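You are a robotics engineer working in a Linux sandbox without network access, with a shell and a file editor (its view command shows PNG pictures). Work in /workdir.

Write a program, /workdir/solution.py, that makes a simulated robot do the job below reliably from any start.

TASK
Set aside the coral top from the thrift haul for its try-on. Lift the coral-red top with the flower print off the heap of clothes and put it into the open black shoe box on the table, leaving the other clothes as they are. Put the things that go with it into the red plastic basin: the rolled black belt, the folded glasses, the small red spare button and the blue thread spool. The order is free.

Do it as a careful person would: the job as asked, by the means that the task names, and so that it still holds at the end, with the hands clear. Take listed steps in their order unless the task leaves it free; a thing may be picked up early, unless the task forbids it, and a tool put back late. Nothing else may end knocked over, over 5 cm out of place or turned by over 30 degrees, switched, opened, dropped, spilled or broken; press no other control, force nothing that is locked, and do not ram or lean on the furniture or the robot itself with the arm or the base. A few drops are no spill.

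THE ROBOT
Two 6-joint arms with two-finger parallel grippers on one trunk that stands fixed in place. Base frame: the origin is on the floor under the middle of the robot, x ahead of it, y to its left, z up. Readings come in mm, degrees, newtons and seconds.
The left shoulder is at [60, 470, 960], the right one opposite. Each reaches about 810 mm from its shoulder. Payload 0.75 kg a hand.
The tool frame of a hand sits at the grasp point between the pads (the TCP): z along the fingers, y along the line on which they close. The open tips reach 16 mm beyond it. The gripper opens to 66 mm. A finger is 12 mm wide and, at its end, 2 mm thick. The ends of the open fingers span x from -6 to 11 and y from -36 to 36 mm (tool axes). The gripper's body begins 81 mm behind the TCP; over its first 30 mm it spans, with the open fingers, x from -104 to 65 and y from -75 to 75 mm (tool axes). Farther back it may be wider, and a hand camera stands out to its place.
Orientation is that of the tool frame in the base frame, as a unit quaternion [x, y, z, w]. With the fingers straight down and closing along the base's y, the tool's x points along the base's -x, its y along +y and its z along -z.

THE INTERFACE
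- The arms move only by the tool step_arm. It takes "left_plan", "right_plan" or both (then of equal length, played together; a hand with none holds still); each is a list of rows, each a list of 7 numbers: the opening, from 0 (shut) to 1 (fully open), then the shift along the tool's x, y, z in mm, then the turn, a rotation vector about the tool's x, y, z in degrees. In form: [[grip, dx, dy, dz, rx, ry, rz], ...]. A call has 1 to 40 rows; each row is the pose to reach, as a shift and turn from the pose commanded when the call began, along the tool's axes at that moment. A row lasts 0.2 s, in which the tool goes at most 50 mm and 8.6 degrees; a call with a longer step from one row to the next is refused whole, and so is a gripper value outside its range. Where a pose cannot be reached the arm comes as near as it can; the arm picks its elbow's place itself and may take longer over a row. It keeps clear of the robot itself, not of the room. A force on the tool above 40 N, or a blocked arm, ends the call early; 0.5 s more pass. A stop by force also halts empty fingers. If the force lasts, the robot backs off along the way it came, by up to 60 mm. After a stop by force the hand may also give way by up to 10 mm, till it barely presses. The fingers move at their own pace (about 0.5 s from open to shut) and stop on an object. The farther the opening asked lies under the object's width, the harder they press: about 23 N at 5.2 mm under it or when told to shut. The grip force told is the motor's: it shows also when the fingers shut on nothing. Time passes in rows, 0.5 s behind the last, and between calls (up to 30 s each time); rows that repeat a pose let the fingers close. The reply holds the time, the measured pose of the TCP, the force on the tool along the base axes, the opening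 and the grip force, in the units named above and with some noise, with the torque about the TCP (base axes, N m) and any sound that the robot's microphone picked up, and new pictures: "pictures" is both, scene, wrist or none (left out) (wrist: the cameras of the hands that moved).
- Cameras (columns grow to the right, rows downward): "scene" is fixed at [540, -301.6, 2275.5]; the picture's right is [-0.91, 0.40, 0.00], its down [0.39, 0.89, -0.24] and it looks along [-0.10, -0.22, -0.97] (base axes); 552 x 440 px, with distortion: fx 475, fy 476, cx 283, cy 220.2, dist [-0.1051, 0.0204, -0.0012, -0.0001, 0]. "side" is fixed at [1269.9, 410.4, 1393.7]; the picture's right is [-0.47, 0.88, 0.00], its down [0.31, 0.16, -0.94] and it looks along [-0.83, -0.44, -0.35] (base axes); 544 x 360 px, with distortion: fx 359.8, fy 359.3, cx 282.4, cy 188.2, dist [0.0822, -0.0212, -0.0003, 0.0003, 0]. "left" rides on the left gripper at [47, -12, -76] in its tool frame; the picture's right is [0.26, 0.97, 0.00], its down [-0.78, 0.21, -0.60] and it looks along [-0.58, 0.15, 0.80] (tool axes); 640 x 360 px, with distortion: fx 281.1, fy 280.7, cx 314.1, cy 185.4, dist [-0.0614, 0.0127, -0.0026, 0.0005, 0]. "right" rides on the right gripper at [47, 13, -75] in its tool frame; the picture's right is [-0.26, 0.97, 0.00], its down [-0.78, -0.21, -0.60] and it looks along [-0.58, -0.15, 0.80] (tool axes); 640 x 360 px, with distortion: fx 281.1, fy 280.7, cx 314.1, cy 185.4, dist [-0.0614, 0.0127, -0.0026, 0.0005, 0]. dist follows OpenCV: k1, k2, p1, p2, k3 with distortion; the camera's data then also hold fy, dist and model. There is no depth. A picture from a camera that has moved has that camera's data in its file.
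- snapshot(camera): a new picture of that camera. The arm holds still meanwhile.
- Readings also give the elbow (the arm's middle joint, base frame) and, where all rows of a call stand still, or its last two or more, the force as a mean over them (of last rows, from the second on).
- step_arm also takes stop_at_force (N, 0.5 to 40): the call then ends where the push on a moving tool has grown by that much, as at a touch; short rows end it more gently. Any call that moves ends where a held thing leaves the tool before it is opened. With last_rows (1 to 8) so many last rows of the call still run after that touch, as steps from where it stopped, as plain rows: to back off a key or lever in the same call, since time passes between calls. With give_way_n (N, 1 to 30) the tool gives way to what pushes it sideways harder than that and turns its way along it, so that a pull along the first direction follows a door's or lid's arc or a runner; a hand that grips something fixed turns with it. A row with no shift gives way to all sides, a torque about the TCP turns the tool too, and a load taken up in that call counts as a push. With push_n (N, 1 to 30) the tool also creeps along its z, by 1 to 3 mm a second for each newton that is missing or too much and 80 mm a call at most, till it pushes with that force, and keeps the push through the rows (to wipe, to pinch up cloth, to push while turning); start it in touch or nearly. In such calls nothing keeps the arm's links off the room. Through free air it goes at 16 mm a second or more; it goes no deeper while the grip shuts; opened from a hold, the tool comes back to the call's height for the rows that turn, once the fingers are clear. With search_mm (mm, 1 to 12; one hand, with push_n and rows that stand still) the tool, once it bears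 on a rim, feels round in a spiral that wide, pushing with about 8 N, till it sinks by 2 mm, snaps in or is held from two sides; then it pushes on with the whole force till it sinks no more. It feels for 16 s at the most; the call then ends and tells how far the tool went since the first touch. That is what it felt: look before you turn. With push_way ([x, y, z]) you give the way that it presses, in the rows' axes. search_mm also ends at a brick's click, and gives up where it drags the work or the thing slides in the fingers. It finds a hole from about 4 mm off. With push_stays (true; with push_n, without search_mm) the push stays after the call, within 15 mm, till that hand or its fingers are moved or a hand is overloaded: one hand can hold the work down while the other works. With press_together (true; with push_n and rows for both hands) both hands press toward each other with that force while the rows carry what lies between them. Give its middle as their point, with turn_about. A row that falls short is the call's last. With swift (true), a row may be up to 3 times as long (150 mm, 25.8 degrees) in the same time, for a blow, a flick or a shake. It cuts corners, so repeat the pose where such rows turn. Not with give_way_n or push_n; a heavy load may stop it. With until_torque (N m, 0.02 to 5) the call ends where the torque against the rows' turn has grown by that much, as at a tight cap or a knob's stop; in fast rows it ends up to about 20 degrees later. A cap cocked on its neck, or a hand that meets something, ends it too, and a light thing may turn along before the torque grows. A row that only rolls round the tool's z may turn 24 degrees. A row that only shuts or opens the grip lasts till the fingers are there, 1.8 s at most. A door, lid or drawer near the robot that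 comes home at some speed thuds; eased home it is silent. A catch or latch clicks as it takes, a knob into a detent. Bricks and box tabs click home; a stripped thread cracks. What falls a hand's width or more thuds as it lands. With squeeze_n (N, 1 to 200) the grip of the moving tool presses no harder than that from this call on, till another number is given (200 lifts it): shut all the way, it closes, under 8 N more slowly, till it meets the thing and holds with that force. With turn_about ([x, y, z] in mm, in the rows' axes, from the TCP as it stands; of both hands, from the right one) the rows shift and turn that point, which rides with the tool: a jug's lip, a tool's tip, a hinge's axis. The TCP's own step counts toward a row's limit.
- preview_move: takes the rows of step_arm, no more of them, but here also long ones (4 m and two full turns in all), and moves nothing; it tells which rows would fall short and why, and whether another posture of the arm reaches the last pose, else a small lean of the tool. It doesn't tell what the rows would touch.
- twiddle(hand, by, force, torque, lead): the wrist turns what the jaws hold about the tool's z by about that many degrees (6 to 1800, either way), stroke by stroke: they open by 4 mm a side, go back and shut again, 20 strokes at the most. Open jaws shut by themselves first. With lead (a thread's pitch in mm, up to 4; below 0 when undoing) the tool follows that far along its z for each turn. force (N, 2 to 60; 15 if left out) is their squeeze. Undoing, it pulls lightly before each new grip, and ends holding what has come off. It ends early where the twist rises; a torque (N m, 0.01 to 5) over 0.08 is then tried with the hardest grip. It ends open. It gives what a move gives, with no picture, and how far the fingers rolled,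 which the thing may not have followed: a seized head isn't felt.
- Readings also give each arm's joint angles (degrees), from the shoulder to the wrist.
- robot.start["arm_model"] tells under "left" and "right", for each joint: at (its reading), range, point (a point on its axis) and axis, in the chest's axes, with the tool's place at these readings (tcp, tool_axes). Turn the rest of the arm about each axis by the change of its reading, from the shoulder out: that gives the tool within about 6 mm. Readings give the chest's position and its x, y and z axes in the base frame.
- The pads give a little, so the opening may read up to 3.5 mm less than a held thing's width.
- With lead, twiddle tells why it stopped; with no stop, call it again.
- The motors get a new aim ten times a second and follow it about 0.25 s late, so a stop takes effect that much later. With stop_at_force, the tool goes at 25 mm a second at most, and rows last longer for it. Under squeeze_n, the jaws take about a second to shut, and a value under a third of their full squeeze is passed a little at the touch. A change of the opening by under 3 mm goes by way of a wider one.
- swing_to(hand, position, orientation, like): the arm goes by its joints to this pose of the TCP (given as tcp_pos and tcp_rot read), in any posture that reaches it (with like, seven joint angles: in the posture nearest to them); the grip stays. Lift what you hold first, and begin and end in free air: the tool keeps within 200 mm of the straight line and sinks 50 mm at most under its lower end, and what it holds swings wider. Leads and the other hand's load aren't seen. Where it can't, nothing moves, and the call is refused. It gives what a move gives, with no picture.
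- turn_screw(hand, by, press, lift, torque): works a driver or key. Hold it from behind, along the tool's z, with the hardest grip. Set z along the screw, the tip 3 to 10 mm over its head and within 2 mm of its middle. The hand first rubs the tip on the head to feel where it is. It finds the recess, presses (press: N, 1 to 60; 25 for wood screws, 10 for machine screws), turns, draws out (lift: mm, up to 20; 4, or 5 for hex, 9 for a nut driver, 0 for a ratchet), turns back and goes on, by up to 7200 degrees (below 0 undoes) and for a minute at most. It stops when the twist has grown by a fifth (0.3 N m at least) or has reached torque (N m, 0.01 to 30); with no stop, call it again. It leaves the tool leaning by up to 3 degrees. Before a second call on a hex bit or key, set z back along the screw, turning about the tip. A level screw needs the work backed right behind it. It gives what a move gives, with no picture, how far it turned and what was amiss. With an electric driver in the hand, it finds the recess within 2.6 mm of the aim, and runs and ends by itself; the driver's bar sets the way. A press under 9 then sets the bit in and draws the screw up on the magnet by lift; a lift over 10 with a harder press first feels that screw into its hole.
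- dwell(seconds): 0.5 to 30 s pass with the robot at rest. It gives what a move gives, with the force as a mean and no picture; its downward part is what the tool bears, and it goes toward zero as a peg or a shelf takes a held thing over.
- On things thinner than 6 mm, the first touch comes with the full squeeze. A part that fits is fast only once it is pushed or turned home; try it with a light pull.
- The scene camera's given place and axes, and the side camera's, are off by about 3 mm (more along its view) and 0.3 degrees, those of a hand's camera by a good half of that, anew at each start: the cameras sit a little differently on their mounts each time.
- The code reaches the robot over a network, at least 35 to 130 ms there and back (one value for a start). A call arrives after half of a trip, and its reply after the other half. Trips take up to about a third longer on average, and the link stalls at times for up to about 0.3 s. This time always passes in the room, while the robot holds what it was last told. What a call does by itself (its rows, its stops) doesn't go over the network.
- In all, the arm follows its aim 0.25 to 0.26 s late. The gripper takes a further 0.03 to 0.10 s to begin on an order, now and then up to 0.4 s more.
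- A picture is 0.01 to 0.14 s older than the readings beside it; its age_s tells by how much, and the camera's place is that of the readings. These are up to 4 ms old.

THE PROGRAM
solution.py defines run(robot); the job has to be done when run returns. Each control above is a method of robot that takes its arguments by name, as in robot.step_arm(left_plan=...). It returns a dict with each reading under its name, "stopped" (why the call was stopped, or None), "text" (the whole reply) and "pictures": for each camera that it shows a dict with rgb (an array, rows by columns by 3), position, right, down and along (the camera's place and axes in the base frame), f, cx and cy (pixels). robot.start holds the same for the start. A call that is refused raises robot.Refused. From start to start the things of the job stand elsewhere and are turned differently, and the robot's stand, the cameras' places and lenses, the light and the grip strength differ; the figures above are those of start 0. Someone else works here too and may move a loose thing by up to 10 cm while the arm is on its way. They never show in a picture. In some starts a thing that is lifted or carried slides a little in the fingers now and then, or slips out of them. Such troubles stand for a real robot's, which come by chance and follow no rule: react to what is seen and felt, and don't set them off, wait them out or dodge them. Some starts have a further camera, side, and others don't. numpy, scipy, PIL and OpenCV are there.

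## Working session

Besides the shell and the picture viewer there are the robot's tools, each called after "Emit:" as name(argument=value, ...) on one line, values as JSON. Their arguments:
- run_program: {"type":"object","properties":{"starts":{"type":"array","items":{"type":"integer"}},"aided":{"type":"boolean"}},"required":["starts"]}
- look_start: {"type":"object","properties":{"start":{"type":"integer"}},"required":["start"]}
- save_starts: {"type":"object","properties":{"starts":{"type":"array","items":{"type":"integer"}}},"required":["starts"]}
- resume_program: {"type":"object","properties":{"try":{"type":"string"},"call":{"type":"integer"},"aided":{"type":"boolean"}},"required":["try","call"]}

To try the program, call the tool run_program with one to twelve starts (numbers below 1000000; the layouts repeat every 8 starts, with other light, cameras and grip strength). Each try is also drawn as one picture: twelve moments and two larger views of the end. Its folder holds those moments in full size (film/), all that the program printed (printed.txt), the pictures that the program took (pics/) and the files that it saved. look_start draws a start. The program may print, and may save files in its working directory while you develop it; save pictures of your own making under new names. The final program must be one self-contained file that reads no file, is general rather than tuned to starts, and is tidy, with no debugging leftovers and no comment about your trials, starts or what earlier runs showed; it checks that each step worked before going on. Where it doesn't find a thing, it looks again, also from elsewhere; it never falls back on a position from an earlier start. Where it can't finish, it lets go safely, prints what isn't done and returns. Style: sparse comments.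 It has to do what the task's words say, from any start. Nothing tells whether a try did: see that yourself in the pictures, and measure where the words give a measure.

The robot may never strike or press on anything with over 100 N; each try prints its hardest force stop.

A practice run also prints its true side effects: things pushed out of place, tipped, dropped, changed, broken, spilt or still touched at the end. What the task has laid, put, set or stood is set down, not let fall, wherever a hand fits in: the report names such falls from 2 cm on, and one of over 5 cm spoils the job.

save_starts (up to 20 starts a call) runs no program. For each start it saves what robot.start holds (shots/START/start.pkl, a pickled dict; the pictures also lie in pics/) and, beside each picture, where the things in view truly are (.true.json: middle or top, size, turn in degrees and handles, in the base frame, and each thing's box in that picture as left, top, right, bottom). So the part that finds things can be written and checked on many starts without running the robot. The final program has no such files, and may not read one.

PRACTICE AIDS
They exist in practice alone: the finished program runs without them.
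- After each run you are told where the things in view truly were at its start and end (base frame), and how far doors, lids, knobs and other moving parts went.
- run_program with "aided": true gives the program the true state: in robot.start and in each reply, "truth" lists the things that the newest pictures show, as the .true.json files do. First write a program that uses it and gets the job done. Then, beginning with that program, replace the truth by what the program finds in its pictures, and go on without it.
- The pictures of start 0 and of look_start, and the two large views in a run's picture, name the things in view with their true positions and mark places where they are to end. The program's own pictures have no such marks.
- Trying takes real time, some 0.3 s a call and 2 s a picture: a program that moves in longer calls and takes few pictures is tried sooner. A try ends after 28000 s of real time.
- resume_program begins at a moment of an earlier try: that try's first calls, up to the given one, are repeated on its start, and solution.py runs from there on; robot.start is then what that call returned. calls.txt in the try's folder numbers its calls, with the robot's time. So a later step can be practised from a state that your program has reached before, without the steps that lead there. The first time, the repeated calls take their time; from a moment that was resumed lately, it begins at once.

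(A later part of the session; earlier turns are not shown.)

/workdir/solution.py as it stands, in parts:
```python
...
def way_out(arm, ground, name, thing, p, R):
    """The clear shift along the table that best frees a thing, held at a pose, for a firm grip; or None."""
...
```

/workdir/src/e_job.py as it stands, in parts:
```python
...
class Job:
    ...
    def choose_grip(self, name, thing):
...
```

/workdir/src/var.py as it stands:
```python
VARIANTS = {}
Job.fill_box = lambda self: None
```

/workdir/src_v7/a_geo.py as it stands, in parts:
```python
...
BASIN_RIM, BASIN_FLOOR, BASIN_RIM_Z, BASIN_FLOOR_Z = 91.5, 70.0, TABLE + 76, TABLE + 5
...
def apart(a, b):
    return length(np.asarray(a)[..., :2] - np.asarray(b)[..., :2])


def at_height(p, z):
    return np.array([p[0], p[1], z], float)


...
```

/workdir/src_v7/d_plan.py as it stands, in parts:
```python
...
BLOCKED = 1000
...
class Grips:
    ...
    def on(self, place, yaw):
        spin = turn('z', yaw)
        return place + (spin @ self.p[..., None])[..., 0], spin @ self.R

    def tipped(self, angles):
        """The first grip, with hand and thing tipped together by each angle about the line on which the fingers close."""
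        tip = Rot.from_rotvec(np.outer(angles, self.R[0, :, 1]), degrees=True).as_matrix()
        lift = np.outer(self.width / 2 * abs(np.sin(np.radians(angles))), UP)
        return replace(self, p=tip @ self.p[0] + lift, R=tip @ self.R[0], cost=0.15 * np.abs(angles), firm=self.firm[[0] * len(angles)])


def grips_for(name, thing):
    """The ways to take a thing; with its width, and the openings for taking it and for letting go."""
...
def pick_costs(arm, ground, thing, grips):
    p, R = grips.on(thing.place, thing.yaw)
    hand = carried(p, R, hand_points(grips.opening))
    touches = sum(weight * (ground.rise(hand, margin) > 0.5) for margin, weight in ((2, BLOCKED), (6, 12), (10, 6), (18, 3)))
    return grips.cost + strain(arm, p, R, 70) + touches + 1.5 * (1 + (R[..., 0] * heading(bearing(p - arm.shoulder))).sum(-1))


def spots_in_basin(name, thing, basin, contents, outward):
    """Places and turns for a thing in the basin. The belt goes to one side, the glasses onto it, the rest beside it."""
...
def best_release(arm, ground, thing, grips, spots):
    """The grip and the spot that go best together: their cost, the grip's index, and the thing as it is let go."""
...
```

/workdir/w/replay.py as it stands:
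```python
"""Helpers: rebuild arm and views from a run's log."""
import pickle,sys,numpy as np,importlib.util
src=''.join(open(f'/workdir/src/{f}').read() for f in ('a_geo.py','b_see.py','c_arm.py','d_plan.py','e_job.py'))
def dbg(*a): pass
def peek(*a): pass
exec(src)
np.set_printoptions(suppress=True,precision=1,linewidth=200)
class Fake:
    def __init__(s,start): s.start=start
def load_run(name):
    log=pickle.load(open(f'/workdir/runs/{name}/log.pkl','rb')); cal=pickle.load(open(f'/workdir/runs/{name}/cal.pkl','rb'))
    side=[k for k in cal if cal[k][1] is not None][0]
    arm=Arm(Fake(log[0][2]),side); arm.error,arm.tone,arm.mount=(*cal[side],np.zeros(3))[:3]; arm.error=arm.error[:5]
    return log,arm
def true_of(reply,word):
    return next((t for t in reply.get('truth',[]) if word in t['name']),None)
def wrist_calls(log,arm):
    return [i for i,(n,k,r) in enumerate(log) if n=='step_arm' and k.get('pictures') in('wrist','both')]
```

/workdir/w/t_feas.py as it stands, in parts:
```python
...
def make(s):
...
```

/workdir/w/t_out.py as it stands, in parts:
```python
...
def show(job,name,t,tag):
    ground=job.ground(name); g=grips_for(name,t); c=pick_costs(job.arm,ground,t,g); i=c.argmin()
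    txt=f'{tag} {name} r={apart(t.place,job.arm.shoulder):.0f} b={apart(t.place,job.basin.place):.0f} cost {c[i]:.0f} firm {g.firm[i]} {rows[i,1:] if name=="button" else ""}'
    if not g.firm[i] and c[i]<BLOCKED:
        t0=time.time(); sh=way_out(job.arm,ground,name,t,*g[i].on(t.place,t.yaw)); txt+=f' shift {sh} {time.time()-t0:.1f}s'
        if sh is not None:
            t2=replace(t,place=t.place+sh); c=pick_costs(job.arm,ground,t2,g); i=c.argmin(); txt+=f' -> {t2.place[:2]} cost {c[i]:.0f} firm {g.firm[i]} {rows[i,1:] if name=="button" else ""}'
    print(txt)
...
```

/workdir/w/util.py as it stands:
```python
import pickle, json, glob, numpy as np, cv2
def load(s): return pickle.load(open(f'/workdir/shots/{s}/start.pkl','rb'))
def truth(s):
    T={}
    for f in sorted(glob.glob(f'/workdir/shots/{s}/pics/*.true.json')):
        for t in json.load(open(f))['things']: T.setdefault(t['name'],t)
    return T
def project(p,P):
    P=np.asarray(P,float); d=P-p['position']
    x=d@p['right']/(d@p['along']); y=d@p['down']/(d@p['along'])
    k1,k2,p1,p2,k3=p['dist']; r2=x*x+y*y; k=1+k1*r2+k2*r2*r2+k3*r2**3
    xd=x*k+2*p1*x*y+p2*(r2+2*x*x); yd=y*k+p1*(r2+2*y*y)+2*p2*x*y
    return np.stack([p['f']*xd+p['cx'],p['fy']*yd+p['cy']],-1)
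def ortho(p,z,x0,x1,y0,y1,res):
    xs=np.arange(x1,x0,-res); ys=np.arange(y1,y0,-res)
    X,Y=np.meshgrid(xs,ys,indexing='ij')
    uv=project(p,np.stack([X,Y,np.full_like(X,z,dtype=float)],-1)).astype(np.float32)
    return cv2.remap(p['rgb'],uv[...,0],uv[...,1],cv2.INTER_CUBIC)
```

```bash
cd /workdir && cat w/t_feas.py | head -50; cat > w/t_out3.py <<'EOF'
from t_feas import *
rows=np.array([(yaw,lean,side) for yaw in range(0,360,5) for lean in range(-25,51,5) for side in (0,-4,4)])
def show(job,name,t,tag):
    ground=job.ground(name); g=grips_for(name,t); c=pick_costs(job.arm,ground,t,g); i=c.argmin()
    txt=f'{tag} {name} r={apart(t.place,job.arm.shoulder):.0f} b={apart(t.place,job.basin.place):.0f} cost {c[i]:.0f} firm {g.firm[i]} {rows[i] if name=="button" else ""}'
    if not g.firm[i] and c[i]<BLOCKED:
        t0=time.time(); sh=way_out(job.arm,ground,name,t,*g[i].on(t.place,t.yaw)); txt+=f' shift {sh} {time.time()-t0:.1f}s'
        if sh is not None:
            t2=replace(t,place=t.place+sh); c=pick_costs(job.arm,ground,t2,g); i=c.argmin(); txt+=f' -> {t2.place[:2]} cost {c[i]:.0f} firm {g.firm[i]} {rows[i,1:] if name=="button" else ""}'
    print(txt)
for s in (0,7,5):
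  for gone in ([], ['spool']):
    for d in ([0,0,0],[2,0,0],[-2,0,0],[0,2,0],[0,-2,0]):
        job=make(s)
        for k in gone: job.lying.pop(k)
        t=job.lying['button']; t=replace(t,place=t.place+d)
        show(job,'button',t,(s,gone,d))
EOF
cd w && python3 t_out3.py
```

```text
import sys,time; sys.path.insert(0,'/workdir/w')
import replay
from replay import *
from util import load,truth
from multiprocessing import Pool
KEY=(('button','button'),('belt','rolled belt'),('spool','thread spool'),('glasses','folded glasses'))
def make(s):
    st=load(s); T=truth(s); f=Fake(st); f.Refused=KeyError; f.snapshot=lambda camera: st
    job=Job(f); at=lambda n: at_height(T[n]['centre'],760)
    job.basin=Thing(SHAPES['basin'][0],at('red plastic basin')); job.box=Thing(SHAPES['box'][0],at('shoe box'),T['shoe box']['yaw'])
    job.heap=at('coral print fleece top'); job.fruit=find_fruit(job.without_vessels([job.scene()])[0],job.basin.place,job.heap)
    job.arm=min(job.arms,key=lambda a:apart(a.shoulder,job.basin.place)); job.outward=bearing(job.basin.place-job.arm.shoulder)
    job.way=np.sign(wrap(job.outward-bearing(job.heap-job.arm.shoulder)))
    for n,k in KEY:
        if k in T: job.lying[n]=Thing(SHAPES[n][0],at(k),T[k]['yaw'])
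    return job
def moved(job,name,count,seed=0):
    rng=np.random.default_rng(seed); th=job.lying[name]; full=job.ground(name); full.maps[0][full.maps[0]>TABLE+100]*=1
    g=Ground(job.arm.shoulder); g.add(job.basin.points(ring(BASIN_RIM,76))); g.add(job.box.points(BOX_CORNERS+120*UP))
    if job.fruit is not None: g.add(at_height(job.fruit.mean(0),0)+ring(140,TABLE+122))
    for n,t in job.lying.items():
        if n!=name: g.add(t.points(t.body()))
    out=[]
    while len(out)<count:
        t=replace(th,place=th.place+rng.uniform(40,100)*heading(rng.uniform(0,360)))
        if g.rise(t.points(t.body()*[1,1,0]),10)<=0.5: out.append(t)
    return out
def one(a):
    s,name=a; cv2.setNumThreads(1); job=make(s)
    if name not in job.lying: return f'{s} {name} -'
    ts=moved(job,name,40); job.lying={}; ground=job.ground(); g=grips_for(name,ts[0]); bad=[]; soft=0
    for t in ts:
        c=pick_costs(job.arm,ground,t,g)
        if c.min()>=BLOCKED: bad.append(f"({apart(t.place,job.arm.shoulder):.0f},{apart(t.place,job.basin.place):.0f})")
        elif not g.firm[c.argmin()]: soft+=1
    return f'{s} {name} no way {len(bad)}/40 drag {soft} (r,basin): '+' '.join(bad[:9])
if __name__=='__main__':
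    with Pool(2) as p: print('\n'.join(p.map(one,[(s,n) for n in sys.argv[1:] for s in (0,9,10,3,12,5,14,7)],1)))
(0, [], [0, 0, 0]) button r=626 b=124 cost 90 firm False [180  30   0] shift [-98.7  35.9   0. ] 0.2s -> [ 560.3 -617.1] cost 18 firm True [10  0]
(0, [], [2, 0, 0]) button r=628 b=126 cost 91 firm False [180  30   0] shift [-98.7  35.9   0. ] 0.2s -> [ 562.3 -617.1] cost 12 firm True [10  0]
(0, [], [-2, 0, 0]) button r=624 b=123 cost 82 firm False [180  35   0] shift None 0.2s
(0, [], [0, 2, 0]) button r=626 b=126 cost 78 firm False [180  30   0] shift None 0.2s
(0, [], [0, -2, 0]) button r=627 b=123 cost 82 firm False [180  35   0] shift None 0.2s
(0, ['spool'], [0, 0, 0]) button r=626 b=124 cost 82 firm False [180  35   0] shift [-37.5  65.    0. ] 0.3s -> [ 621.5 -588. ] cost 2 firm True [0 0]
(0, ['spool'], [2, 0, 0]) button r=628 b=126 cost 80 firm False [180  40   0] shift [-28.9  34.5   0. ] 0.3s -> [ 632.1 -618.5] cost 7 firm True [0 0]
(0, ['spool'], [-2, 0, 0]) button r=624 b=123 cost 82 firm False [180  35   0] shift [-30.  52.   0.] 0.3s -> [ 627. -601.] cost 3 firm True [0 0]
(0, ['spool'], [0, 2, 0]) button r=626 b=126 cost 78 firm False [180  30   0] shift [-45.   77.9   0. ] 0.3s -> [ 614.  -573.1] cost 0 firm True [0 0]
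(0, ['spool'], [0, -2, 0]) button r=627 b=123 cost 82 firm False [180  35   0] shift [-45.   77.9   0. ] 0.3s -> [ 614.  -577.1] cost 0 firm True [0 0]
(7, [], [0, 0, 0]) button r=619 b=135 cost 68 firm False [245  25   0] shift [-34.5  28.9   0. ] 0.2s -> [ 621.5 -608.1] cost 3 firm True [0 0]
(7, [], [2, 0, 0]) button r=621 b=136 cost 67 firm False [250  25   0] shift [-34.5  28.9   0. ] 0.2s -> [ 623.5 -608.1] cost 3 firm True [0 0]
(7, [], [-2, 0, 0]) button r=617 b=133 cost 68 firm False [245  25   0] shift [-34.5  28.9   0. ] 0.2s -> [ 619.5 -608.1] cost 3 firm True [0 0]
(7, [], [0, 2, 0]) button r=618 b=136 cost 67 firm False [250  25   0] shift [-34.5  28.9   0. ] 0.2s -> [ 621.5 -606.1] cost 3 firm True [0 0]
(7, [], [0, -2, 0]) button r=619 b=133 cost 68 firm False [245  25   0] shift [-34.5  28.9   0. ] 0.3s -> [ 621.5 -610.1] cost 3 firm True [0 0]
(7, ['spool'], [0, 0, 0]) button r=619 b=135 cost 68 firm False [245  25   0] shift [-34.5  28.9   0. ] 0.3s -> [ 621.5 -608.1] cost 3 firm True [0 0]
(7, ['spool'], [2, 0, 0]) button r=621 b=136 cost 67 firm False [250  25   0] shift [-34.5  28.9   0. ] 0.2s -> [ 623.5 -608.1] cost 3 firm True [0 0]
(7, ['spool'], [-2, 0, 0]) button r=617 b=133 cost 68 firm False [245  25   0] shift [-34.5  28.9   0. ] 0.3s -> [ 619.5 -608.1] cost 3 firm True [0 0]
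(7, ['spool'], [0, 2, 0]) button r=618 b=136 cost 67 firm False [250  25   0] shift [-34.5  28.9   0. ] 0.3s -> [ 621.5 -606.1] cost 3 firm True [0 0]
(7, ['spool'], [0, -2, 0]) button r=619 b=133 cost 68 firm False [245  25   0] shift [-34.5  28.9   0. ] 0.3s -> [ 621.5 -610.1] cost 3 firm True [0 0]
(5, [], [0, 0, 0]) button r=485 b=137 cost 61 firm False [340  20   0] shift [28.9 34.5  0. ] 0.3s -> [ 551.9 -580.5] cost 0 firm True [0 0]
(5, [], [2, 0, 0]) button r=487 b=137 cost 61 firm False [340  20   0] shift [22.5 39.   0. ] 0.2s -> [ 547.5 -576. ] cost 0 firm True [0 0]
(5, [], [-2, 0, 0]) button r=483 b=138 cost 61 firm False [335  20   0] shift [28.9 34.5  0. ] 0.3s -> [ 549.9 -580.5] cost 1 firm True [0 0]
(5, [], [0, 2, 0]) button r=485 b=139 cost 61 firm False [340  20   0] shift [15.4 42.3  0. ] 0.2s -> [ 538.4 -570.7] cost 1 firm True [0 0]
(5, [], [0, -2, 0]) button r=486 b=136 cost 65 firm False [345  25   0] shift [22.5 39.   0. ] 0.2s -> [ 545.5 -578. ] cost 1 firm True [0 0]
(5, ['spool'], [0, 0, 0]) button r=485 b=137 cost 61 firm False [340  20   0] shift [28.9 34.5  0. ] 0.2s -> [ 551.9 -580.5] cost 0 firm True [0 0]
(5, ['spool'], [2, 0, 0]) button r=487 b=137 cost 61 firm False [340  20   0] shift [22.5 39.   0. ] 0.2s -> [ 547.5 -576. ] cost 0 firm True [0 0]
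(5, ['spool'], [-2, 0, 0]) button r=483 b=138 cost 61 firm False [335  20   0] shift [28.9 34.5  0. ] 0.2s -> [ 549.9 -580.5] cost 1 firm True [0 0]
(5, ['spool'], [0, 2, 0]) button r=485 b=139 cost 61 firm False [340  20   0] shift [15.4 42.3  0. ] 0.2s -> [ 538.4 -570.7] cost 1 firm True [0 0]
(5, ['spool'], [0, -2, 0]) button r=486 b=136 cost 65 firm False [345  25   0] shift [22.5 39.   0. ] 0.2s -> [ 545.5 -578. ] cost 1 firm True [0 0]
```

```bash
cd /workdir && cat > w/t_order.py <<'EOF'
from t_feas import *
import builtins
def run_order(s, order):
    job=make(s); out=[]
    for name in order:
        t=job.lying[name]
        grip=job.choose_grip(name,t)
        if not grip.firm[0]:
            sh=way_out(job.arm,job.ground(name),name,t,*grip[0].on(t.place,t.yaw))
            if sh is not None:
                t=replace(t,place=t.place+sh); job.lying[name]=t; grip=job.choose_grip(name,t)
        grips=grip.tipped(np.arange(-40,41,5)) if name=='button' else grip
        spots = spots_in_basin(name, t, job.basin.place, job.contents, job.outward)
        cost,i,rel=best_release(job.arm,job.ground(without=name),t,grips,spots)
        job.contents[name]=replace(rel,place=at_height(rel.place,BASIN_FLOOR_Z)); job.lying[name]=None
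        out.append(f'{name} firm {grip.firm[0]} cost {cost:.0f} at {rel.place-job.basin.place}')
    print(s,order,*out,sep='\n   ')
np.set_printoptions(precision=0,suppress=True)
for s in (0,7):
    run_order(s,('button','belt','spool','glasses'))
    run_order(s,('belt','spool','button','glasses'))
    run_order(s,('spool','button','belt','glasses'))
EOF
cd w && python3 t_order.py 2>&1 | grep -v '^plan'
```

```text
0
   ('button', 'belt', 'spool', 'glasses')
   button firm True cost 1 at [32. 24.  5.]
   belt firm True cost 2 at [10. 19.  5.]
   spool firm True cost 4 at [-12. -44.   5.]
   glasses firm True cost 42 at [ 5.  9. 43.]
0
   ('belt', 'spool', 'button', 'glasses')
   belt firm True cost 2 at [10. 19.  5.]
   spool firm True cost 4 at [-12. -44.   5.]
   button firm True cost 23 at [-48.  -4.  18.]
   glasses firm True cost 42 at [ 5.  9. 43.]
0
   ('spool', 'button', 'belt', 'glasses')
   spool firm True cost 3 at [32. 24.  5.]
   button firm True cost 3 at [  0. -40.   5.]
   belt firm True cost 11 at [-14. -17.   5.]
   glasses firm True cost 41 at [-3. -3. 43.]
7
   ('button', 'belt', 'spool', 'glasses')
   button firm True cost 2 at [32. 24.  5.]
   belt firm True cost 3 at [-10. -19.   5.]
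   spool firm True cost 4 at [ 8. 44.  5.]
   glasses firm True cost 40 at [-2. -4. 41.]
7
   ('belt', 'spool', 'button', 'glasses')
   belt firm True cost 3 at [-10. -19.   5.]
   spool firm True cost 3 at [ 8. 44.  5.]
   button firm True cost 18 at [48.  8.  9.]
   glasses firm True cost 40 at [-2. -4. 41.]
7
   ('spool', 'button', 'belt', 'glasses')
   spool firm True cost 2 at [24. 32.  5.]
   button firm True cost 2 at [ -4. -40.   5.]
   belt firm True cost 7 at [-10. -19.   5.]
   glasses firm True cost 40 at [-2. -4. 41.]
```

```bash
cd /workdir && rm -rf src_v8 && cp -r src src_v8 && echo 'VARIANTS = {}' > src/var.py && ./build.sh a_geo.py b_see.py c_arm.py d_plan.py e_job.py dbg.py var.py
```

```text
built
```

Emit:
run_program(starts=[200,201,202,204,205,206,207,208,213,215], aided=true)

```text
start 200: the program ran to its end; ended at 262 s after 153 calls; force stops 0; side effects: none; picture: runs/026_start200/film.png
truly, at the start (base frame, mm): rolled belt middle [618.0, -369.0, 779.0], turned -38.0 degrees; red plastic basin middle [573.0, -743.0, 798.0], turned -135.0 degrees; folded glasses middle [542.0, -523.0, 781.0], turned -128.0 degrees; button middle [659.0, -653.0, 762.0], turned 99.0 degrees; thread spool middle [674.0, -583.0, 781.0], turned -72.0 degrees; coral print fleece top middle [44.0, -1079.0, 850.0], its own corners (two of the hem, then the upper outer ends) [[209.0, -1053.0, 842.0], [213.0, -1072.0, 830.0], [159.0, -1101.0, 851.0], [155.0, -1085.0, 853.0]], the middle of its top edge [48.0, -1196.0, 816.0], 33% lying open; shoe box middle [334.0, -714.0, 820.0], turned -136.0 degrees
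truly, at the end (base frame, mm): rolled belt middle [592.0, -738.0, 785.0], turned -82.0 degrees; red plastic basin middle [574.0, -741.0, 798.0], turned -135.0 degrees; folded glasses middle [575.0, -733.0, 823.0], turned -59.0 degrees; button middle [610.0, -739.0, 766.0], turned -170.0 degrees; thread spool middle [544.0, -781.0, 785.0], turned -171.0 degrees; coral print fleece top middle [320.0, -737.0, 799.0], its own corners (two of the hem, then the upper outer ends) [[475.0, -694.0, 767.0], [413.0, -708.0, 768.0], [382.0, -713.0, 773.0], [375.0, -694.0, 768.0]], the middle of its top edge [268.0, -776.0, 770.0], 25% lying open; shoe box middle [336.0, -713.0, 820.0], turned -136.0 degrees
Done.

start 201: the program ran to its end; ended at 289 s after 170 calls; force stops 0; side effects: none; picture: runs/026_start201/film.png
truly, at the start (base frame, mm): rolled belt middle [451.0, 739.0, 779.0], turned 119.0 degrees; red plastic basin middle [630.0, 480.0, 798.0], turned -90.0 degrees; folded glasses middle [400.0, 560.0, 781.0], turned 0.0 degrees; button middle [433.0, 640.0, 762.0], turned 0.0 degrees; thread spool middle [685.0, 719.0, 781.0], turned -166.0 degrees; coral print fleece top middle [494.0, -132.0, 850.0], its own corners (two of the hem, then the upper outer ends) [[592.0, 3.0, 842.0], [608.0, -8.0, 830.0], [591.0, -66.0, 851.0], [577.0, -58.0, 853.0]], the middle of its top edge [580.0, -212.0, 816.0], 33% lying open; shoe box middle [441.0, 332.0, 820.0], turned -91.0 degrees; white sleeveless blouse middle [466.0, -179.0, 778.0], its own corners (two of the hem, then the upper outer ends) [[645.0, 10.0, 761.0], [286.0, -31.0, 719.0], [313.0, -44.0, 784.0], [596.0, -19.0, 771.0]], the middle of its top edge [453.0, -56.0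, 789.0], 56% lying open; navy vest top middle [456.0, -160.0, 772.0], its own corners (two of the hem, then the upper outer ends) [[274.0, -237.0, 684.0], [593.0, -330.0, 709.0], [557.0, -329.0, 762.0], [283.0, -231.0, 746.0]], the middle of its top edge [422.0, -262.0, 770.0], 58% lying open; taupe knitted tank middle [514.0, -127.0, 804.0], its own corners (two of the hem, then the upper outer ends) [[403.0, -258.0, 780.0], [411.0, -269.0, 794.0], [460.0, -238.0, 804.0], [448.0, -227.0, 807.0]], the middle of its top edge [590.0, -209.0, 823.0], 34% lying open; denim shorts middle [484.0, -105.0, 822.0], its own corners (two of the hem, then the upper outer ends) [[339.0, -230.0, 790.0], [334.0, -226.0, 791.0], [432.0, 26.0, 805.0], [434.0, 26.0, 799.0]], the middle of its top edge [596.0, 20.0, 801.0], 51% lying open; yellow halter top middle [386.0, -74.0, 792.0], its own corners [[279.0, -43.0, 631.0], [275.0, -84.0, 631.0], [537.0, -214.0, 821.0], [557.0, 29.0, 844.0]], 99% lying open
truly, at the end (base frame, mm): rolled belt middle [613.0, 491.0, 783.0], turned -144.0 degrees; red plastic basin middle [630.0, 480.0, 798.0], turned -90.0 degrees; folded glasses middle [628.0, 481.0, 822.0], turned -2.0 degrees; button middle [659.0, 454.0, 766.0], turned -71.0 degrees; thread spool middle [613.0, 434.0, 785.0], turned 70.0 degrees; coral print fleece top middle [441.0, 342.0, 803.0], its own corners (two of the hem, then the upper outer ends) [[534.0, 482.0, 787.0], [467.0, 449.0, 767.0], [433.0, 426.0, 774.0], [352.0, 397.0, 802.0]], the middle of its top edge [449.0, 319.0, 769.0], 24% lying open; shoe box middle [441.0, 334.0, 820.0], turned -91.0 degrees; white sleeveless blouse middle [466.0, -180.0, 778.0], its own corners (two of the hem, then the upper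 outer ends) [[645.0, 10.0, 761.0], [286.0, -32.0, 719.0], [312.0, -45.0, 784.0], [596.0, -20.0, 771.0]], the middle of its top edge [453.0, -57.0, 789.0], 56% lying open; navy vest top middle [456.0, -160.0, 772.0], its own corners (two of the hem, then the upper outer ends) [[274.0, -236.0, 683.0], [593.0, -329.0, 708.0], [557.0, -330.0, 762.0], [283.0, -231.0, 746.0]], the middle of its top edge [422.0, -262.0, 770.0], 58% lying open; taupe knitted tank middle [515.0, -129.0, 805.0], its own corners (two of the hem, then the upper outer ends) [[403.0, -260.0, 780.0], [412.0, -271.0, 794.0], [461.0, -240.0, 805.0], [449.0, -230.0, 808.0]], the middle of its top edge [586.0, -212.0, 827.0], 33% lying open; denim shorts middle [484.0, -107.0, 824.0], its own corners (two of the hem, then the upper outer ends) [[339.0, -231.0, 789.0], [334.0, -227.0, 791.0], [432.0, 24.0, 807.0], [433.0, 24.0, 802.0]], the middle of its top edge [595.0, 18.0, 802.0], 50% lying open; yellow halter top middle [384.0, -76.0, 793.0], its own corners [[279.0, -42.0, 631.0], [275.0, -85.0, 631.0], [536.0, -213.0, 824.0], [552.0, 26.0, 848.0]], 96% lying open
spool: it is not in the fingers
Done.

start 202: the program ran to its end; ended at 255 s after 153 calls; force stops 0; side effects: none; picture: runs/026_start202/film.png
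truly, at the start (base frame, mm): rolled belt middle [403.0, 705.0, 779.0], turned -155.0 degrees; red plastic basin middle [580.0, 430.0, 798.0], turned -90.0 degrees; folded glasses middle [350.0, 510.0, 781.0], turned 0.0 degrees; button middle [543.0, 608.0, 762.0], turned -79.0 degrees; thread spool middle [592.0, 606.0, 781.0], turned -99.0 degrees; coral print fleece top middle [444.0, -182.0, 850.0], its own corners (two of the hem, then the upper outer ends) [[542.0, -47.0, 842.0], [558.0, -58.0, 830.0], [541.0, -116.0, 851.0], [527.0, -108.0, 853.0]], the middle of its top edge [530.0, -262.0, 816.0], 33% lying open; shoe box middle [391.0, 282.0, 820.0], turned -91.0 degrees; white sleeveless blouse middle [416.0, -229.0, 778.0], its own corners (two of the hem, then the upper outer ends) [[595.0, -40.0, 761.0], [236.0, -81.0, 719.0], [263.0, -94.0, 784.0], [546.0, -69.0, 771.0]], the middle of its top edge [403.0, -106.0, 789.0], 56% lying open; navy vest top middle [406.0, -210.0, 772.0], its own corners (two of the hem, then the upper outer ends) [[224.0, -287.0, 684.0], [543.0, -380.0, 709.0], [507.0, -379.0, 762.0], [233.0, -281.0, 746.0]], the middle of its top edge [372.0, -312.0, 770.0], 58% lying open; taupe knitted tank middle [464.0, -177.0, 804.0], its own corners (two of the hem, then the upper outer ends) [[353.0, -308.0, 780.0], [361.0, -319.0, 794.0], [410.0, -288.0, 804.0], [398.0, -277.0, 807.0]], the middle of its top edge [540.0, -259.0, 823.0], 34% lying open; denim shorts middle [434.0, -155.0, 822.0], its own corners (two of the hem, then the upper outer ends) [[289.0, -280.0, 790.0], [284.0, -276.0, 791.0], [382.0, -24.0, 805.0], [384.0, -24.0, 799.0]], the middle of its top edge [546.0, -30.0, 801.0], 51% lying open; yellow halter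 top middle [336.0, -124.0, 792.0], its own corners [[229.0, -93.0, 631.0], [225.0, -134.0, 631.0], [487.0, -264.0, 821.0], [507.0, -21.0, 844.0]], 99% lying open
truly, at the end (base frame, mm): rolled belt middle [559.0, 410.0, 785.0], turned 136.0 degrees; red plastic basin middle [575.0, 423.0, 798.0], turned -91.0 degrees; folded glasses middle [576.0, 409.0, 823.0], turned 1.0 degrees; button middle [557.0, 425.0, 766.0], turned 149.0 degrees; thread spool middle [566.0, 472.0, 785.0], turned 169.0 degrees; coral print fleece top middle [389.0, 305.0, 801.0], its own corners (two of the hem, then the upper outer ends) [[471.0, 433.0, 853.0], [420.0, 432.0, 766.0], [390.0, 406.0, 787.0], [371.0, 322.0, 779.0]], the middle of its top edge [397.0, 291.0, 769.0], 24% lying open; shoe box middle [389.0, 283.0, 820.0], turned -90.0 degrees; white sleeveless blouse middle [416.0, -230.0, 778.0], its own corners (two of the hem, then the upper outer ends) [[595.0, -40.0, 761.0], [236.0, -81.0, 719.0], [262.0, -94.0, 784.0], [546.0, -69.0, 771.0]], the middle of its top edge [403.0, -106.0, 790.0], 56% lying open; navy vest top middle [406.0, -210.0, 772.0], its own corners (two of the hem, then the upper outer ends) [[224.0, -286.0, 684.0], [543.0, -379.0, 708.0], [507.0, -379.0, 762.0], [233.0, -281.0, 746.0]], the middle of its top edge [372.0, -312.0, 770.0], 58% lying open; taupe knitted tank middle [465.0, -178.0, 806.0], its own corners (two of the hem, then the upper outer ends) [[353.0, -309.0, 780.0], [361.0, -320.0, 794.0], [410.0, -289.0, 805.0], [399.0, -278.0, 808.0]], the middle of its top edge [538.0, -261.0, 826.0], 33% lying open; denim shorts middle [434.0, -156.0, 824.0], its own corners (two of the hem, then the upper outer ends) [[288.0, -280.0, 790.0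], [283.0, -277.0, 791.0], [382.0, -25.0, 806.0], [383.0, -26.0, 801.0]], the middle of its top edge [545.0, -31.0, 802.0], 51% lying open; yellow halter top middle [334.0, -125.0, 793.0], its own corners [[230.0, -93.0, 630.0], [225.0, -133.0, 631.0], [486.0, -259.0, 825.0], [502.0, -22.0, 848.0]], 97% lying open
Done.

start 204: the program ran to its end; ended at 256 s after 151 calls; force stops 0; side effects: none; picture: runs/026_start204/film.png
truly, at the start (base frame, mm): rolled belt middle [443.0, 727.0, 779.0], turned 94.0 degrees; red plastic basin middle [630.0, 480.0, 798.0], turned -90.0 degrees; folded glasses middle [400.0, 560.0, 781.0], turned 0.0 degrees; button middle [535.0, 629.0, 762.0], turned 142.0 degrees; thread spool middle [641.0, 704.0, 781.0], turned 20.0 degrees; coral print fleece top middle [494.0, -132.0, 850.0], its own corners (two of the hem, then the upper outer ends) [[592.0, 3.0, 842.0], [608.0, -8.0, 830.0], [591.0, -66.0, 851.0], [577.0, -58.0, 853.0]], the middle of its top edge [580.0, -212.0, 816.0], 33% lying open; shoe box middle [441.0, 332.0, 820.0], turned -91.0 degrees; white sleeveless blouse middle [466.0, -179.0, 778.0], its own corners (two of the hem, then the upper outer ends) [[645.0, 10.0, 761.0], [286.0, -31.0, 719.0], [313.0, -44.0, 784.0], [596.0, -19.0, 771.0]], the middle of its top edge [453.0, -56.0, 789.0], 56% lying open; navy vest top middle [456.0, -160.0, 772.0], its own corners (two of the hem, then the upper outer ends) [[274.0, -237.0, 684.0], [593.0, -330.0, 709.0], [557.0, -329.0, 762.0], [283.0, -231.0, 746.0]], the middle of its top edge [422.0, -262.0, 770.0], 58% lying open; taupe knitted tank middle [514.0, -127.0, 804.0], its own corners (two of the hem, then the upper outer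 ends) [[403.0, -258.0, 780.0], [411.0, -269.0, 794.0], [460.0, -238.0, 804.0], [448.0, -227.0, 807.0]], the middle of its top edge [590.0, -209.0, 823.0], 34% lying open; denim shorts middle [484.0, -105.0, 822.0], its own corners (two of the hem, then the upper outer ends) [[339.0, -230.0, 790.0], [334.0, -226.0, 791.0], [432.0, 26.0, 805.0], [434.0, 26.0, 799.0]], the middle of its top edge [596.0, 20.0, 801.0], 51% lying open; yellow halter top middle [386.0, -74.0, 792.0], its own corners [[279.0, -43.0, 631.0], [275.0, -84.0, 631.0], [537.0, -214.0, 821.0], [557.0, 29.0, 844.0]], 99% lying open
truly, at the end (base frame, mm): rolled belt middle [643.0, 466.0, 784.0], turned 31.0 degrees; red plastic basin middle [630.0, 476.0, 798.0], turned -89.0 degrees; folded glasses middle [628.0, 478.0, 822.0], turned 8.0 degrees; button middle [629.0, 438.0, 766.0], turned -137.0 degrees; thread spool middle [630.0, 521.0, 785.0], turned 91.0 degrees; coral print fleece top middle [435.0, 364.0, 802.0], its own corners (two of the hem, then the upper outer ends) [[470.0, 486.0, 786.0], [457.0, 477.0, 766.0], [437.0, 462.0, 790.0], [410.0, 465.0, 800.0]], the middle of its top edge [434.0, 346.0, 769.0], 23% lying open; shoe box middle [442.0, 336.0, 821.0], turned -91.0 degrees; white sleeveless blouse middle [466.0, -180.0, 778.0], its own corners (two of the hem, then the upper outer ends) [[645.0, 10.0, 761.0], [286.0, -32.0, 719.0], [312.0, -44.0, 784.0], [596.0, -19.0, 771.0]], the middle of its top edge [453.0, -56.0, 789.0], 56% lying open; navy vest top middle [456.0, -160.0, 772.0], its own corners (two of the hem, then the upper outer ends) [[274.0, -236.0, 683.0], [593.0, -329.0, 708.0], [557.0, -330.0, 762.0], [283.0, -230.0, 746.0]], the middle of its top edge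 [422.0, -262.0, 770.0], 58% lying open; taupe knitted tank middle [515.0, -128.0, 806.0], its own corners (two of the hem, then the upper outer ends) [[403.0, -259.0, 780.0], [411.0, -271.0, 794.0], [461.0, -239.0, 805.0], [449.0, -229.0, 808.0]], the middle of its top edge [588.0, -211.0, 826.0], 33% lying open; denim shorts middle [484.0, -107.0, 824.0], its own corners (two of the hem, then the upper outer ends) [[339.0, -230.0, 790.0], [334.0, -226.0, 791.0], [432.0, 24.0, 807.0], [433.0, 24.0, 801.0]], the middle of its top edge [595.0, 19.0, 802.0], 51% lying open; yellow halter top middle [383.0, -74.0, 793.0], its own corners [[280.0, -42.0, 630.0], [275.0, -85.0, 631.0], [537.0, -205.0, 824.0], [548.0, 30.0, 850.0]], 97% lying open
Done.

start 205: the program ran to its end; ended at 1079 s after 525 calls; force stops 0; side effects: none; picture: runs/026_start205/film.png
truly, at the start (base frame, mm): rolled belt middle [670.0, -415.0, 779.0], turned -133.0 degrees; red plastic basin middle [573.0, -743.0, 798.0], turned -135.0 degrees; folded glasses middle [463.0, -460.0, 781.0], turned -148.0 degrees; button middle [523.0, -615.0, 762.0], turned -93.0 degrees; thread spool middle [640.0, -568.0, 781.0], turned 60.0 degrees; coral print fleece top middle [44.0, -1079.0, 850.0], its own corners (two of the hem, then the upper outer ends) [[209.0, -1053.0, 842.0], [213.0, -1072.0, 830.0], [159.0, -1101.0, 851.0], [155.0, -1085.0, 853.0]], the middle of its top edge [48.0, -1196.0, 816.0], 33% lying open; shoe box middle [335.0, -714.0, 820.0], turned -136.0 degrees
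truly, at the end (base frame, mm): rolled belt middle [795.0, -181.0, 793.0], turned 84.0 degrees; red plastic basin middle [574.0, -743.0, 798.0], turned -135.0 degrees; folded glasses middle [575.0, -736.0, 792.0], turned 177.0 degrees; button middle [613.0, -741.0, 766.0], turned -98.0 degrees; thread spool middle [542.0, -770.0, 785.0], turned -81.0 degrees; coral print fleece top middle [325.0, -733.0, 803.0], its own corners (two of the hem, then the upper outer ends) [[457.0, -715.0, 767.0], [434.0, -686.0, 767.0], [394.0, -703.0, 773.0], [382.0, -689.0, 777.0]], the middle of its top edge [297.0, -759.0, 770.0], 24% lying open; shoe box middle [337.0, -713.0, 820.0], turned -136.0 degrees
belt: stopped in row 14 (right hand): the held thing left the tool; the commanded pose is now the measured one
belt: it is nowhere to be seen
belt: it is nowhere to be seen
belt: it is nowhere to be seen
belt: it is nowhere to be seen
belt: it is nowhere to be seen
belt: it is nowhere to be seen
belt: it is nowhere to be seen
belt: it is nowhere to be seen
belt: it is nowhere to be seen
belt: it is nowhere to be seen
belt: it is nowhere to be seen
Not done: the belt into the basin.

start 206: the program ran to its end; ended at 279 s after 158 calls; force stops 0; side effects: none; picture: runs/026_start206/film.png
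truly, at the start (base frame, mm): rolled belt middle [498.0, 774.0, 779.0], turned -178.0 degrees; red plastic basin middle [630.0, 480.0, 798.0], turned -90.0 degrees; folded glasses middle [392.0, 561.0, 781.0], turned -2.0 degrees; button middle [584.0, 600.0, 762.0], turned 169.0 degrees; thread spool middle [594.0, 744.0, 781.0], turned 68.0 degrees; coral print fleece top middle [494.0, -132.0, 850.0], its own corners (two of the hem, then the upper outer ends) [[592.0, 3.0, 842.0], [608.0, -8.0, 830.0], [591.0, -66.0, 851.0], [577.0, -58.0, 853.0]], the middle of its top edge [580.0, -212.0, 816.0], 33% lying open; shoe box middle [441.0, 332.0, 820.0], turned -91.0 degrees; white sleeveless blouse middle [466.0, -179.0, 778.0], its own corners (two of the hem, then the upper outer ends) [[645.0, 10.0, 761.0], [286.0, -31.0, 719.0], [313.0, -44.0, 784.0], [596.0, -19.0, 771.0]], the middle of its top edge [453.0, -56.0, 789.0], 56% lying open; navy vest top middle [456.0, -160.0, 772.0], its own corners (two of the hem, then the upper outer ends) [[274.0, -237.0, 684.0], [593.0, -330.0, 709.0], [557.0, -329.0, 762.0], [283.0, -231.0, 746.0]], the middle of its top edge [422.0, -262.0, 770.0], 58% lying open; taupe knitted tank middle [514.0, -127.0, 804.0], its own corners (two of the hem, then the upper outer ends) [[403.0, -258.0, 780.0], [411.0, -269.0, 794.0], [460.0, -238.0, 804.0], [448.0, -227.0, 807.0]], the middle of its top edge [590.0, -209.0, 823.0], 34% lying open; denim shorts middle [484.0, -105.0, 822.0], its own corners (two of the hem, then the upper outer ends) [[339.0, -230.0, 790.0], [334.0, -226.0, 791.0], [432.0, 26.0, 805.0], [434.0, 26.0, 799.0]], the middle of its top edge [596.0, 20.0, 801.0], 51% lying open; yellow halter top middle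 [386.0, -74.0, 792.0], its own corners [[279.0, -43.0, 631.0], [275.0, -84.0, 631.0], [537.0, -214.0, 821.0], [557.0, 29.0, 844.0]], 99% lying open
truly, at the end (base frame, mm): rolled belt middle [643.0, 463.0, 785.0], turned 33.0 degrees; red plastic basin middle [630.0, 480.0, 798.0], turned -90.0 degrees; folded glasses middle [628.0, 472.0, 823.0], turned 20.0 degrees; button middle [654.0, 445.0, 766.0], turned -169.0 degrees; thread spool middle [637.0, 522.0, 785.0], turned 128.0 degrees; coral print fleece top middle [445.0, 358.0, 808.0], its own corners (two of the hem, then the upper outer ends) [[533.0, 419.0, 767.0], [450.0, 465.0, 769.0], [423.0, 450.0, 777.0], [386.0, 387.0, 804.0]], the middle of its top edge [448.0, 340.0, 768.0], 20% lying open; shoe box middle [441.0, 336.0, 820.0], turned -91.0 degrees; white sleeveless blouse middle [467.0, -180.0, 778.0], its own corners (two of the hem, then the upper outer ends) [[645.0, 11.0, 761.0], [286.0, -32.0, 719.0], [313.0, -45.0, 784.0], [596.0, -19.0, 771.0]], the middle of its top edge [454.0, -56.0, 790.0], 56% lying open; navy vest top middle [456.0, -160.0, 772.0], its own corners (two of the hem, then the upper outer ends) [[274.0, -236.0, 683.0], [593.0, -329.0, 708.0], [557.0, -330.0, 762.0], [283.0, -231.0, 746.0]], the middle of its top edge [422.0, -262.0, 770.0], 58% lying open; taupe knitted tank middle [516.0, -128.0, 806.0], its own corners (two of the hem, then the upper outer ends) [[405.0, -259.0, 780.0], [413.0, -271.0, 794.0], [462.0, -239.0, 805.0], [450.0, -229.0, 808.0]], the middle of its top edge [589.0, -210.0, 826.0], 33% lying open; denim shorts middle [485.0, -106.0, 824.0], its own corners (two of the hem, then the upper outer ends) [[340.0, -231.0, 789.0], [336.0, -227.0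, 791.0], [432.0, 24.0, 807.0], [433.0, 24.0, 801.0]], the middle of its top edge [595.0, 19.0, 801.0], 51% lying open; yellow halter top middle [385.0, -75.0, 793.0], its own corners [[280.0, -42.0, 631.0], [275.0, -85.0, 632.0], [538.0, -210.0, 823.0], [551.0, 30.0, 847.0]], 97% lying open
glasses: it has moved
Done.

start 207: the program ran to its end; ended at 308 s after 187 calls; force stops 0; side effects: none; picture: runs/026_start207/film.png
truly, at the start (base frame, mm): rolled belt middle [582.0, -432.0, 779.0], turned -24.0 degrees; red plastic basin middle [573.0, -743.0, 798.0], turned -135.0 degrees; folded glasses middle [460.0, -530.0, 781.0], turned 136.0 degrees; button middle [656.0, -637.0, 762.0], turned 33.0 degrees; thread spool middle [664.0, -520.0, 781.0], turned 166.0 degrees; coral print fleece top middle [44.0, -1079.0, 850.0], its own corners (two of the hem, then the upper outer ends) [[209.0, -1053.0, 842.0], [213.0, -1072.0, 830.0], [159.0, -1101.0, 851.0], [155.0, -1085.0, 853.0]], the middle of its top edge [48.0, -1196.0, 816.0], 33% lying open; shoe box middle [335.0, -714.0, 820.0], turned -136.0 degrees
truly, at the end (base frame, mm): rolled belt middle [592.0, -739.0, 785.0], turned -69.0 degrees; red plastic basin middle [575.0, -741.0, 798.0], turned -136.0 degrees; folded glasses middle [576.0, -738.0, 822.0], turned 146.0 degrees; button middle [607.0, -718.0, 766.0], turned 0.0 degrees; thread spool middle [550.0, -782.0, 785.0], turned 77.0 degrees; coral print fleece top middle [321.0, -741.0, 805.0], its own corners (two of the hem, then the upper outer ends) [[469.0, -711.0, 768.0], [402.0, -718.0, 780.0], [368.0, -731.0, 778.0], [373.0, -715.0, 777.0]], the middle of its top edge [285.0, -789.0, 775.0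], 25% lying open; shoe box middle [337.0, -714.0, 824.0], turned -136.0 degrees
glasses: stopped in row 6 (right hand): the held thing left the tool; the commanded pose is now the measured one
Done.

start 208: the program ran to its end; ended at 324 s after 188 calls; force stops 0; side effects: none; picture: runs/026_start208/film.png
truly, at the start (base frame, mm): rolled belt middle [618.0, -369.0, 779.0], turned -38.0 degrees; red plastic basin middle [573.0, -743.0, 798.0], turned -135.0 degrees; folded glasses middle [542.0, -523.0, 781.0], turned -128.0 degrees; button middle [659.0, -653.0, 762.0], turned 99.0 degrees; thread spool middle [674.0, -583.0, 781.0], turned -72.0 degrees; coral print fleece top middle [44.0, -1079.0, 850.0], its own corners (two of the hem, then the upper outer ends) [[209.0, -1053.0, 842.0], [213.0, -1072.0, 830.0], [159.0, -1101.0, 851.0], [155.0, -1085.0, 853.0]], the middle of its top edge [48.0, -1196.0, 816.0], 33% lying open; shoe box middle [334.0, -714.0, 820.0], turned -136.0 degrees
truly, at the end (base frame, mm): rolled belt middle [555.0, -748.0, 783.0], turned 106.0 degrees; red plastic basin middle [573.0, -743.0, 798.0], turned -135.0 degrees; folded glasses middle [569.0, -756.0, 821.0], turned 160.0 degrees; button middle [610.0, -742.0, 766.0], turned -160.0 degrees; thread spool middle [582.0, -697.0, 785.0], turned -113.0 degrees; coral print fleece top middle [343.0, -682.0, 804.0], its own corners (two of the hem, then the upper outer ends) [[437.0, -690.0, 767.0], [373.0, -752.0, 785.0], [193.0, -755.0, 776.0], [377.0, -707.0, 768.0]], the middle of its top edge [266.0, -697.0, 769.0], 26% lying open; shoe box middle [338.0, -711.0, 821.0], turned -136.0 degrees
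spool: it is not in the fingers
Done.

start 213: the program ran to its end; ended at 286 s after 170 calls; force stops 0; side effects: none; picture: runs/026_start213/film.png
truly, at the start (base frame, mm): rolled belt middle [670.0, -415.0, 779.0], turned -133.0 degrees; red plastic basin middle [573.0, -743.0, 798.0], turned -135.0 degrees; folded glasses middle [463.0, -460.0, 781.0], turned -148.0 degrees; button middle [523.0, -615.0, 762.0], turned -93.0 degrees; thread spool middle [640.0, -568.0, 781.0], turned 60.0 degrees; coral print fleece top middle [44.0, -1079.0, 850.0], its own corners (two of the hem, then the upper outer ends) [[209.0, -1053.0, 842.0], [213.0, -1072.0, 830.0], [159.0, -1101.0, 851.0], [155.0, -1085.0, 853.0]], the middle of its top edge [48.0, -1196.0, 816.0], 33% lying open; shoe box middle [335.0, -714.0, 820.0], turned -136.0 degrees
truly, at the end (base frame, mm): rolled belt middle [550.0, -741.0, 783.0], turned 101.0 degrees; red plastic basin middle [572.0, -742.0, 798.0], turned -135.0 degrees; folded glasses middle [562.0, -753.0, 821.0], turned 141.0 degrees; button middle [608.0, -741.0, 766.0], turned -101.0 degrees; thread spool middle [591.0, -704.0, 785.0], turned 131.0 degrees; coral print fleece top middle [299.0, -718.0, 805.0], its own corners (two of the hem, then the upper outer ends) [[408.0, -630.0, 767.0], [413.0, -697.0, 768.0], [373.0, -707.0, 769.0], [332.0, -659.0, 775.0]], the middle of its top edge [266.0, -767.0, 771.0], 21% lying open; shoe box middle [325.0, -711.0, 821.0], turned -137.0 degrees
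Done.

start 215: the program ran to its end; ended at 313 s after 190 calls; force stops 0; side effects: none; picture: runs/026_start215/film.png
truly, at the start (base frame, mm): rolled belt middle [582.0, -432.0, 779.0], turned -24.0 degrees; red plastic basin middle [573.0, -743.0, 798.0], turned -135.0 degrees; folded glasses middle [460.0, -530.0, 781.0], turned 136.0 degrees; button middle [655.0, -637.0, 762.0], turned 33.0 degrees; thread spool middle [664.0, -520.0, 781.0], turned 166.0 degrees; coral print fleece top middle [44.0, -1079.0, 850.0], its own corners (two of the hem, then the upper outer ends) [[209.0, -1053.0, 842.0], [213.0, -1072.0, 830.0], [159.0, -1101.0, 851.0], [155.0, -1085.0, 853.0]], the middle of its top edge [48.0, -1196.0, 816.0], 33% lying open; shoe box middle [334.0, -714.0, 820.0], turned -136.0 degrees
truly, at the end (base frame, mm): rolled belt middle [577.0, -762.0, 783.0], turned 1.0 degrees; red plastic basin middle [574.0, -743.0, 798.0], turned -134.0 degrees; folded glasses middle [523.0, -786.0, 850.0], turned 53.0 degrees; button middle [597.0, -722.0, 766.0], turned 15.0 degrees; thread spool middle [537.0, -707.0, 785.0], turned -77.0 degrees; coral print fleece top middle [323.0, -729.0, 796.0], its own corners (two of the hem, then the upper outer ends) [[474.0, -693.0, 767.0], [430.0, -690.0, 767.0], [393.0, -703.0, 773.0], [379.0, -683.0, 771.0]], the middle of its top edge [282.0, -769.0, 770.0], 25% lying open; shoe box middle [337.0, -714.0, 820.0], turned -136.0 degrees
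glasses: stopped in row 6 (right hand): the held thing left the tool; the commanded pose is now the measured one
Done.
```

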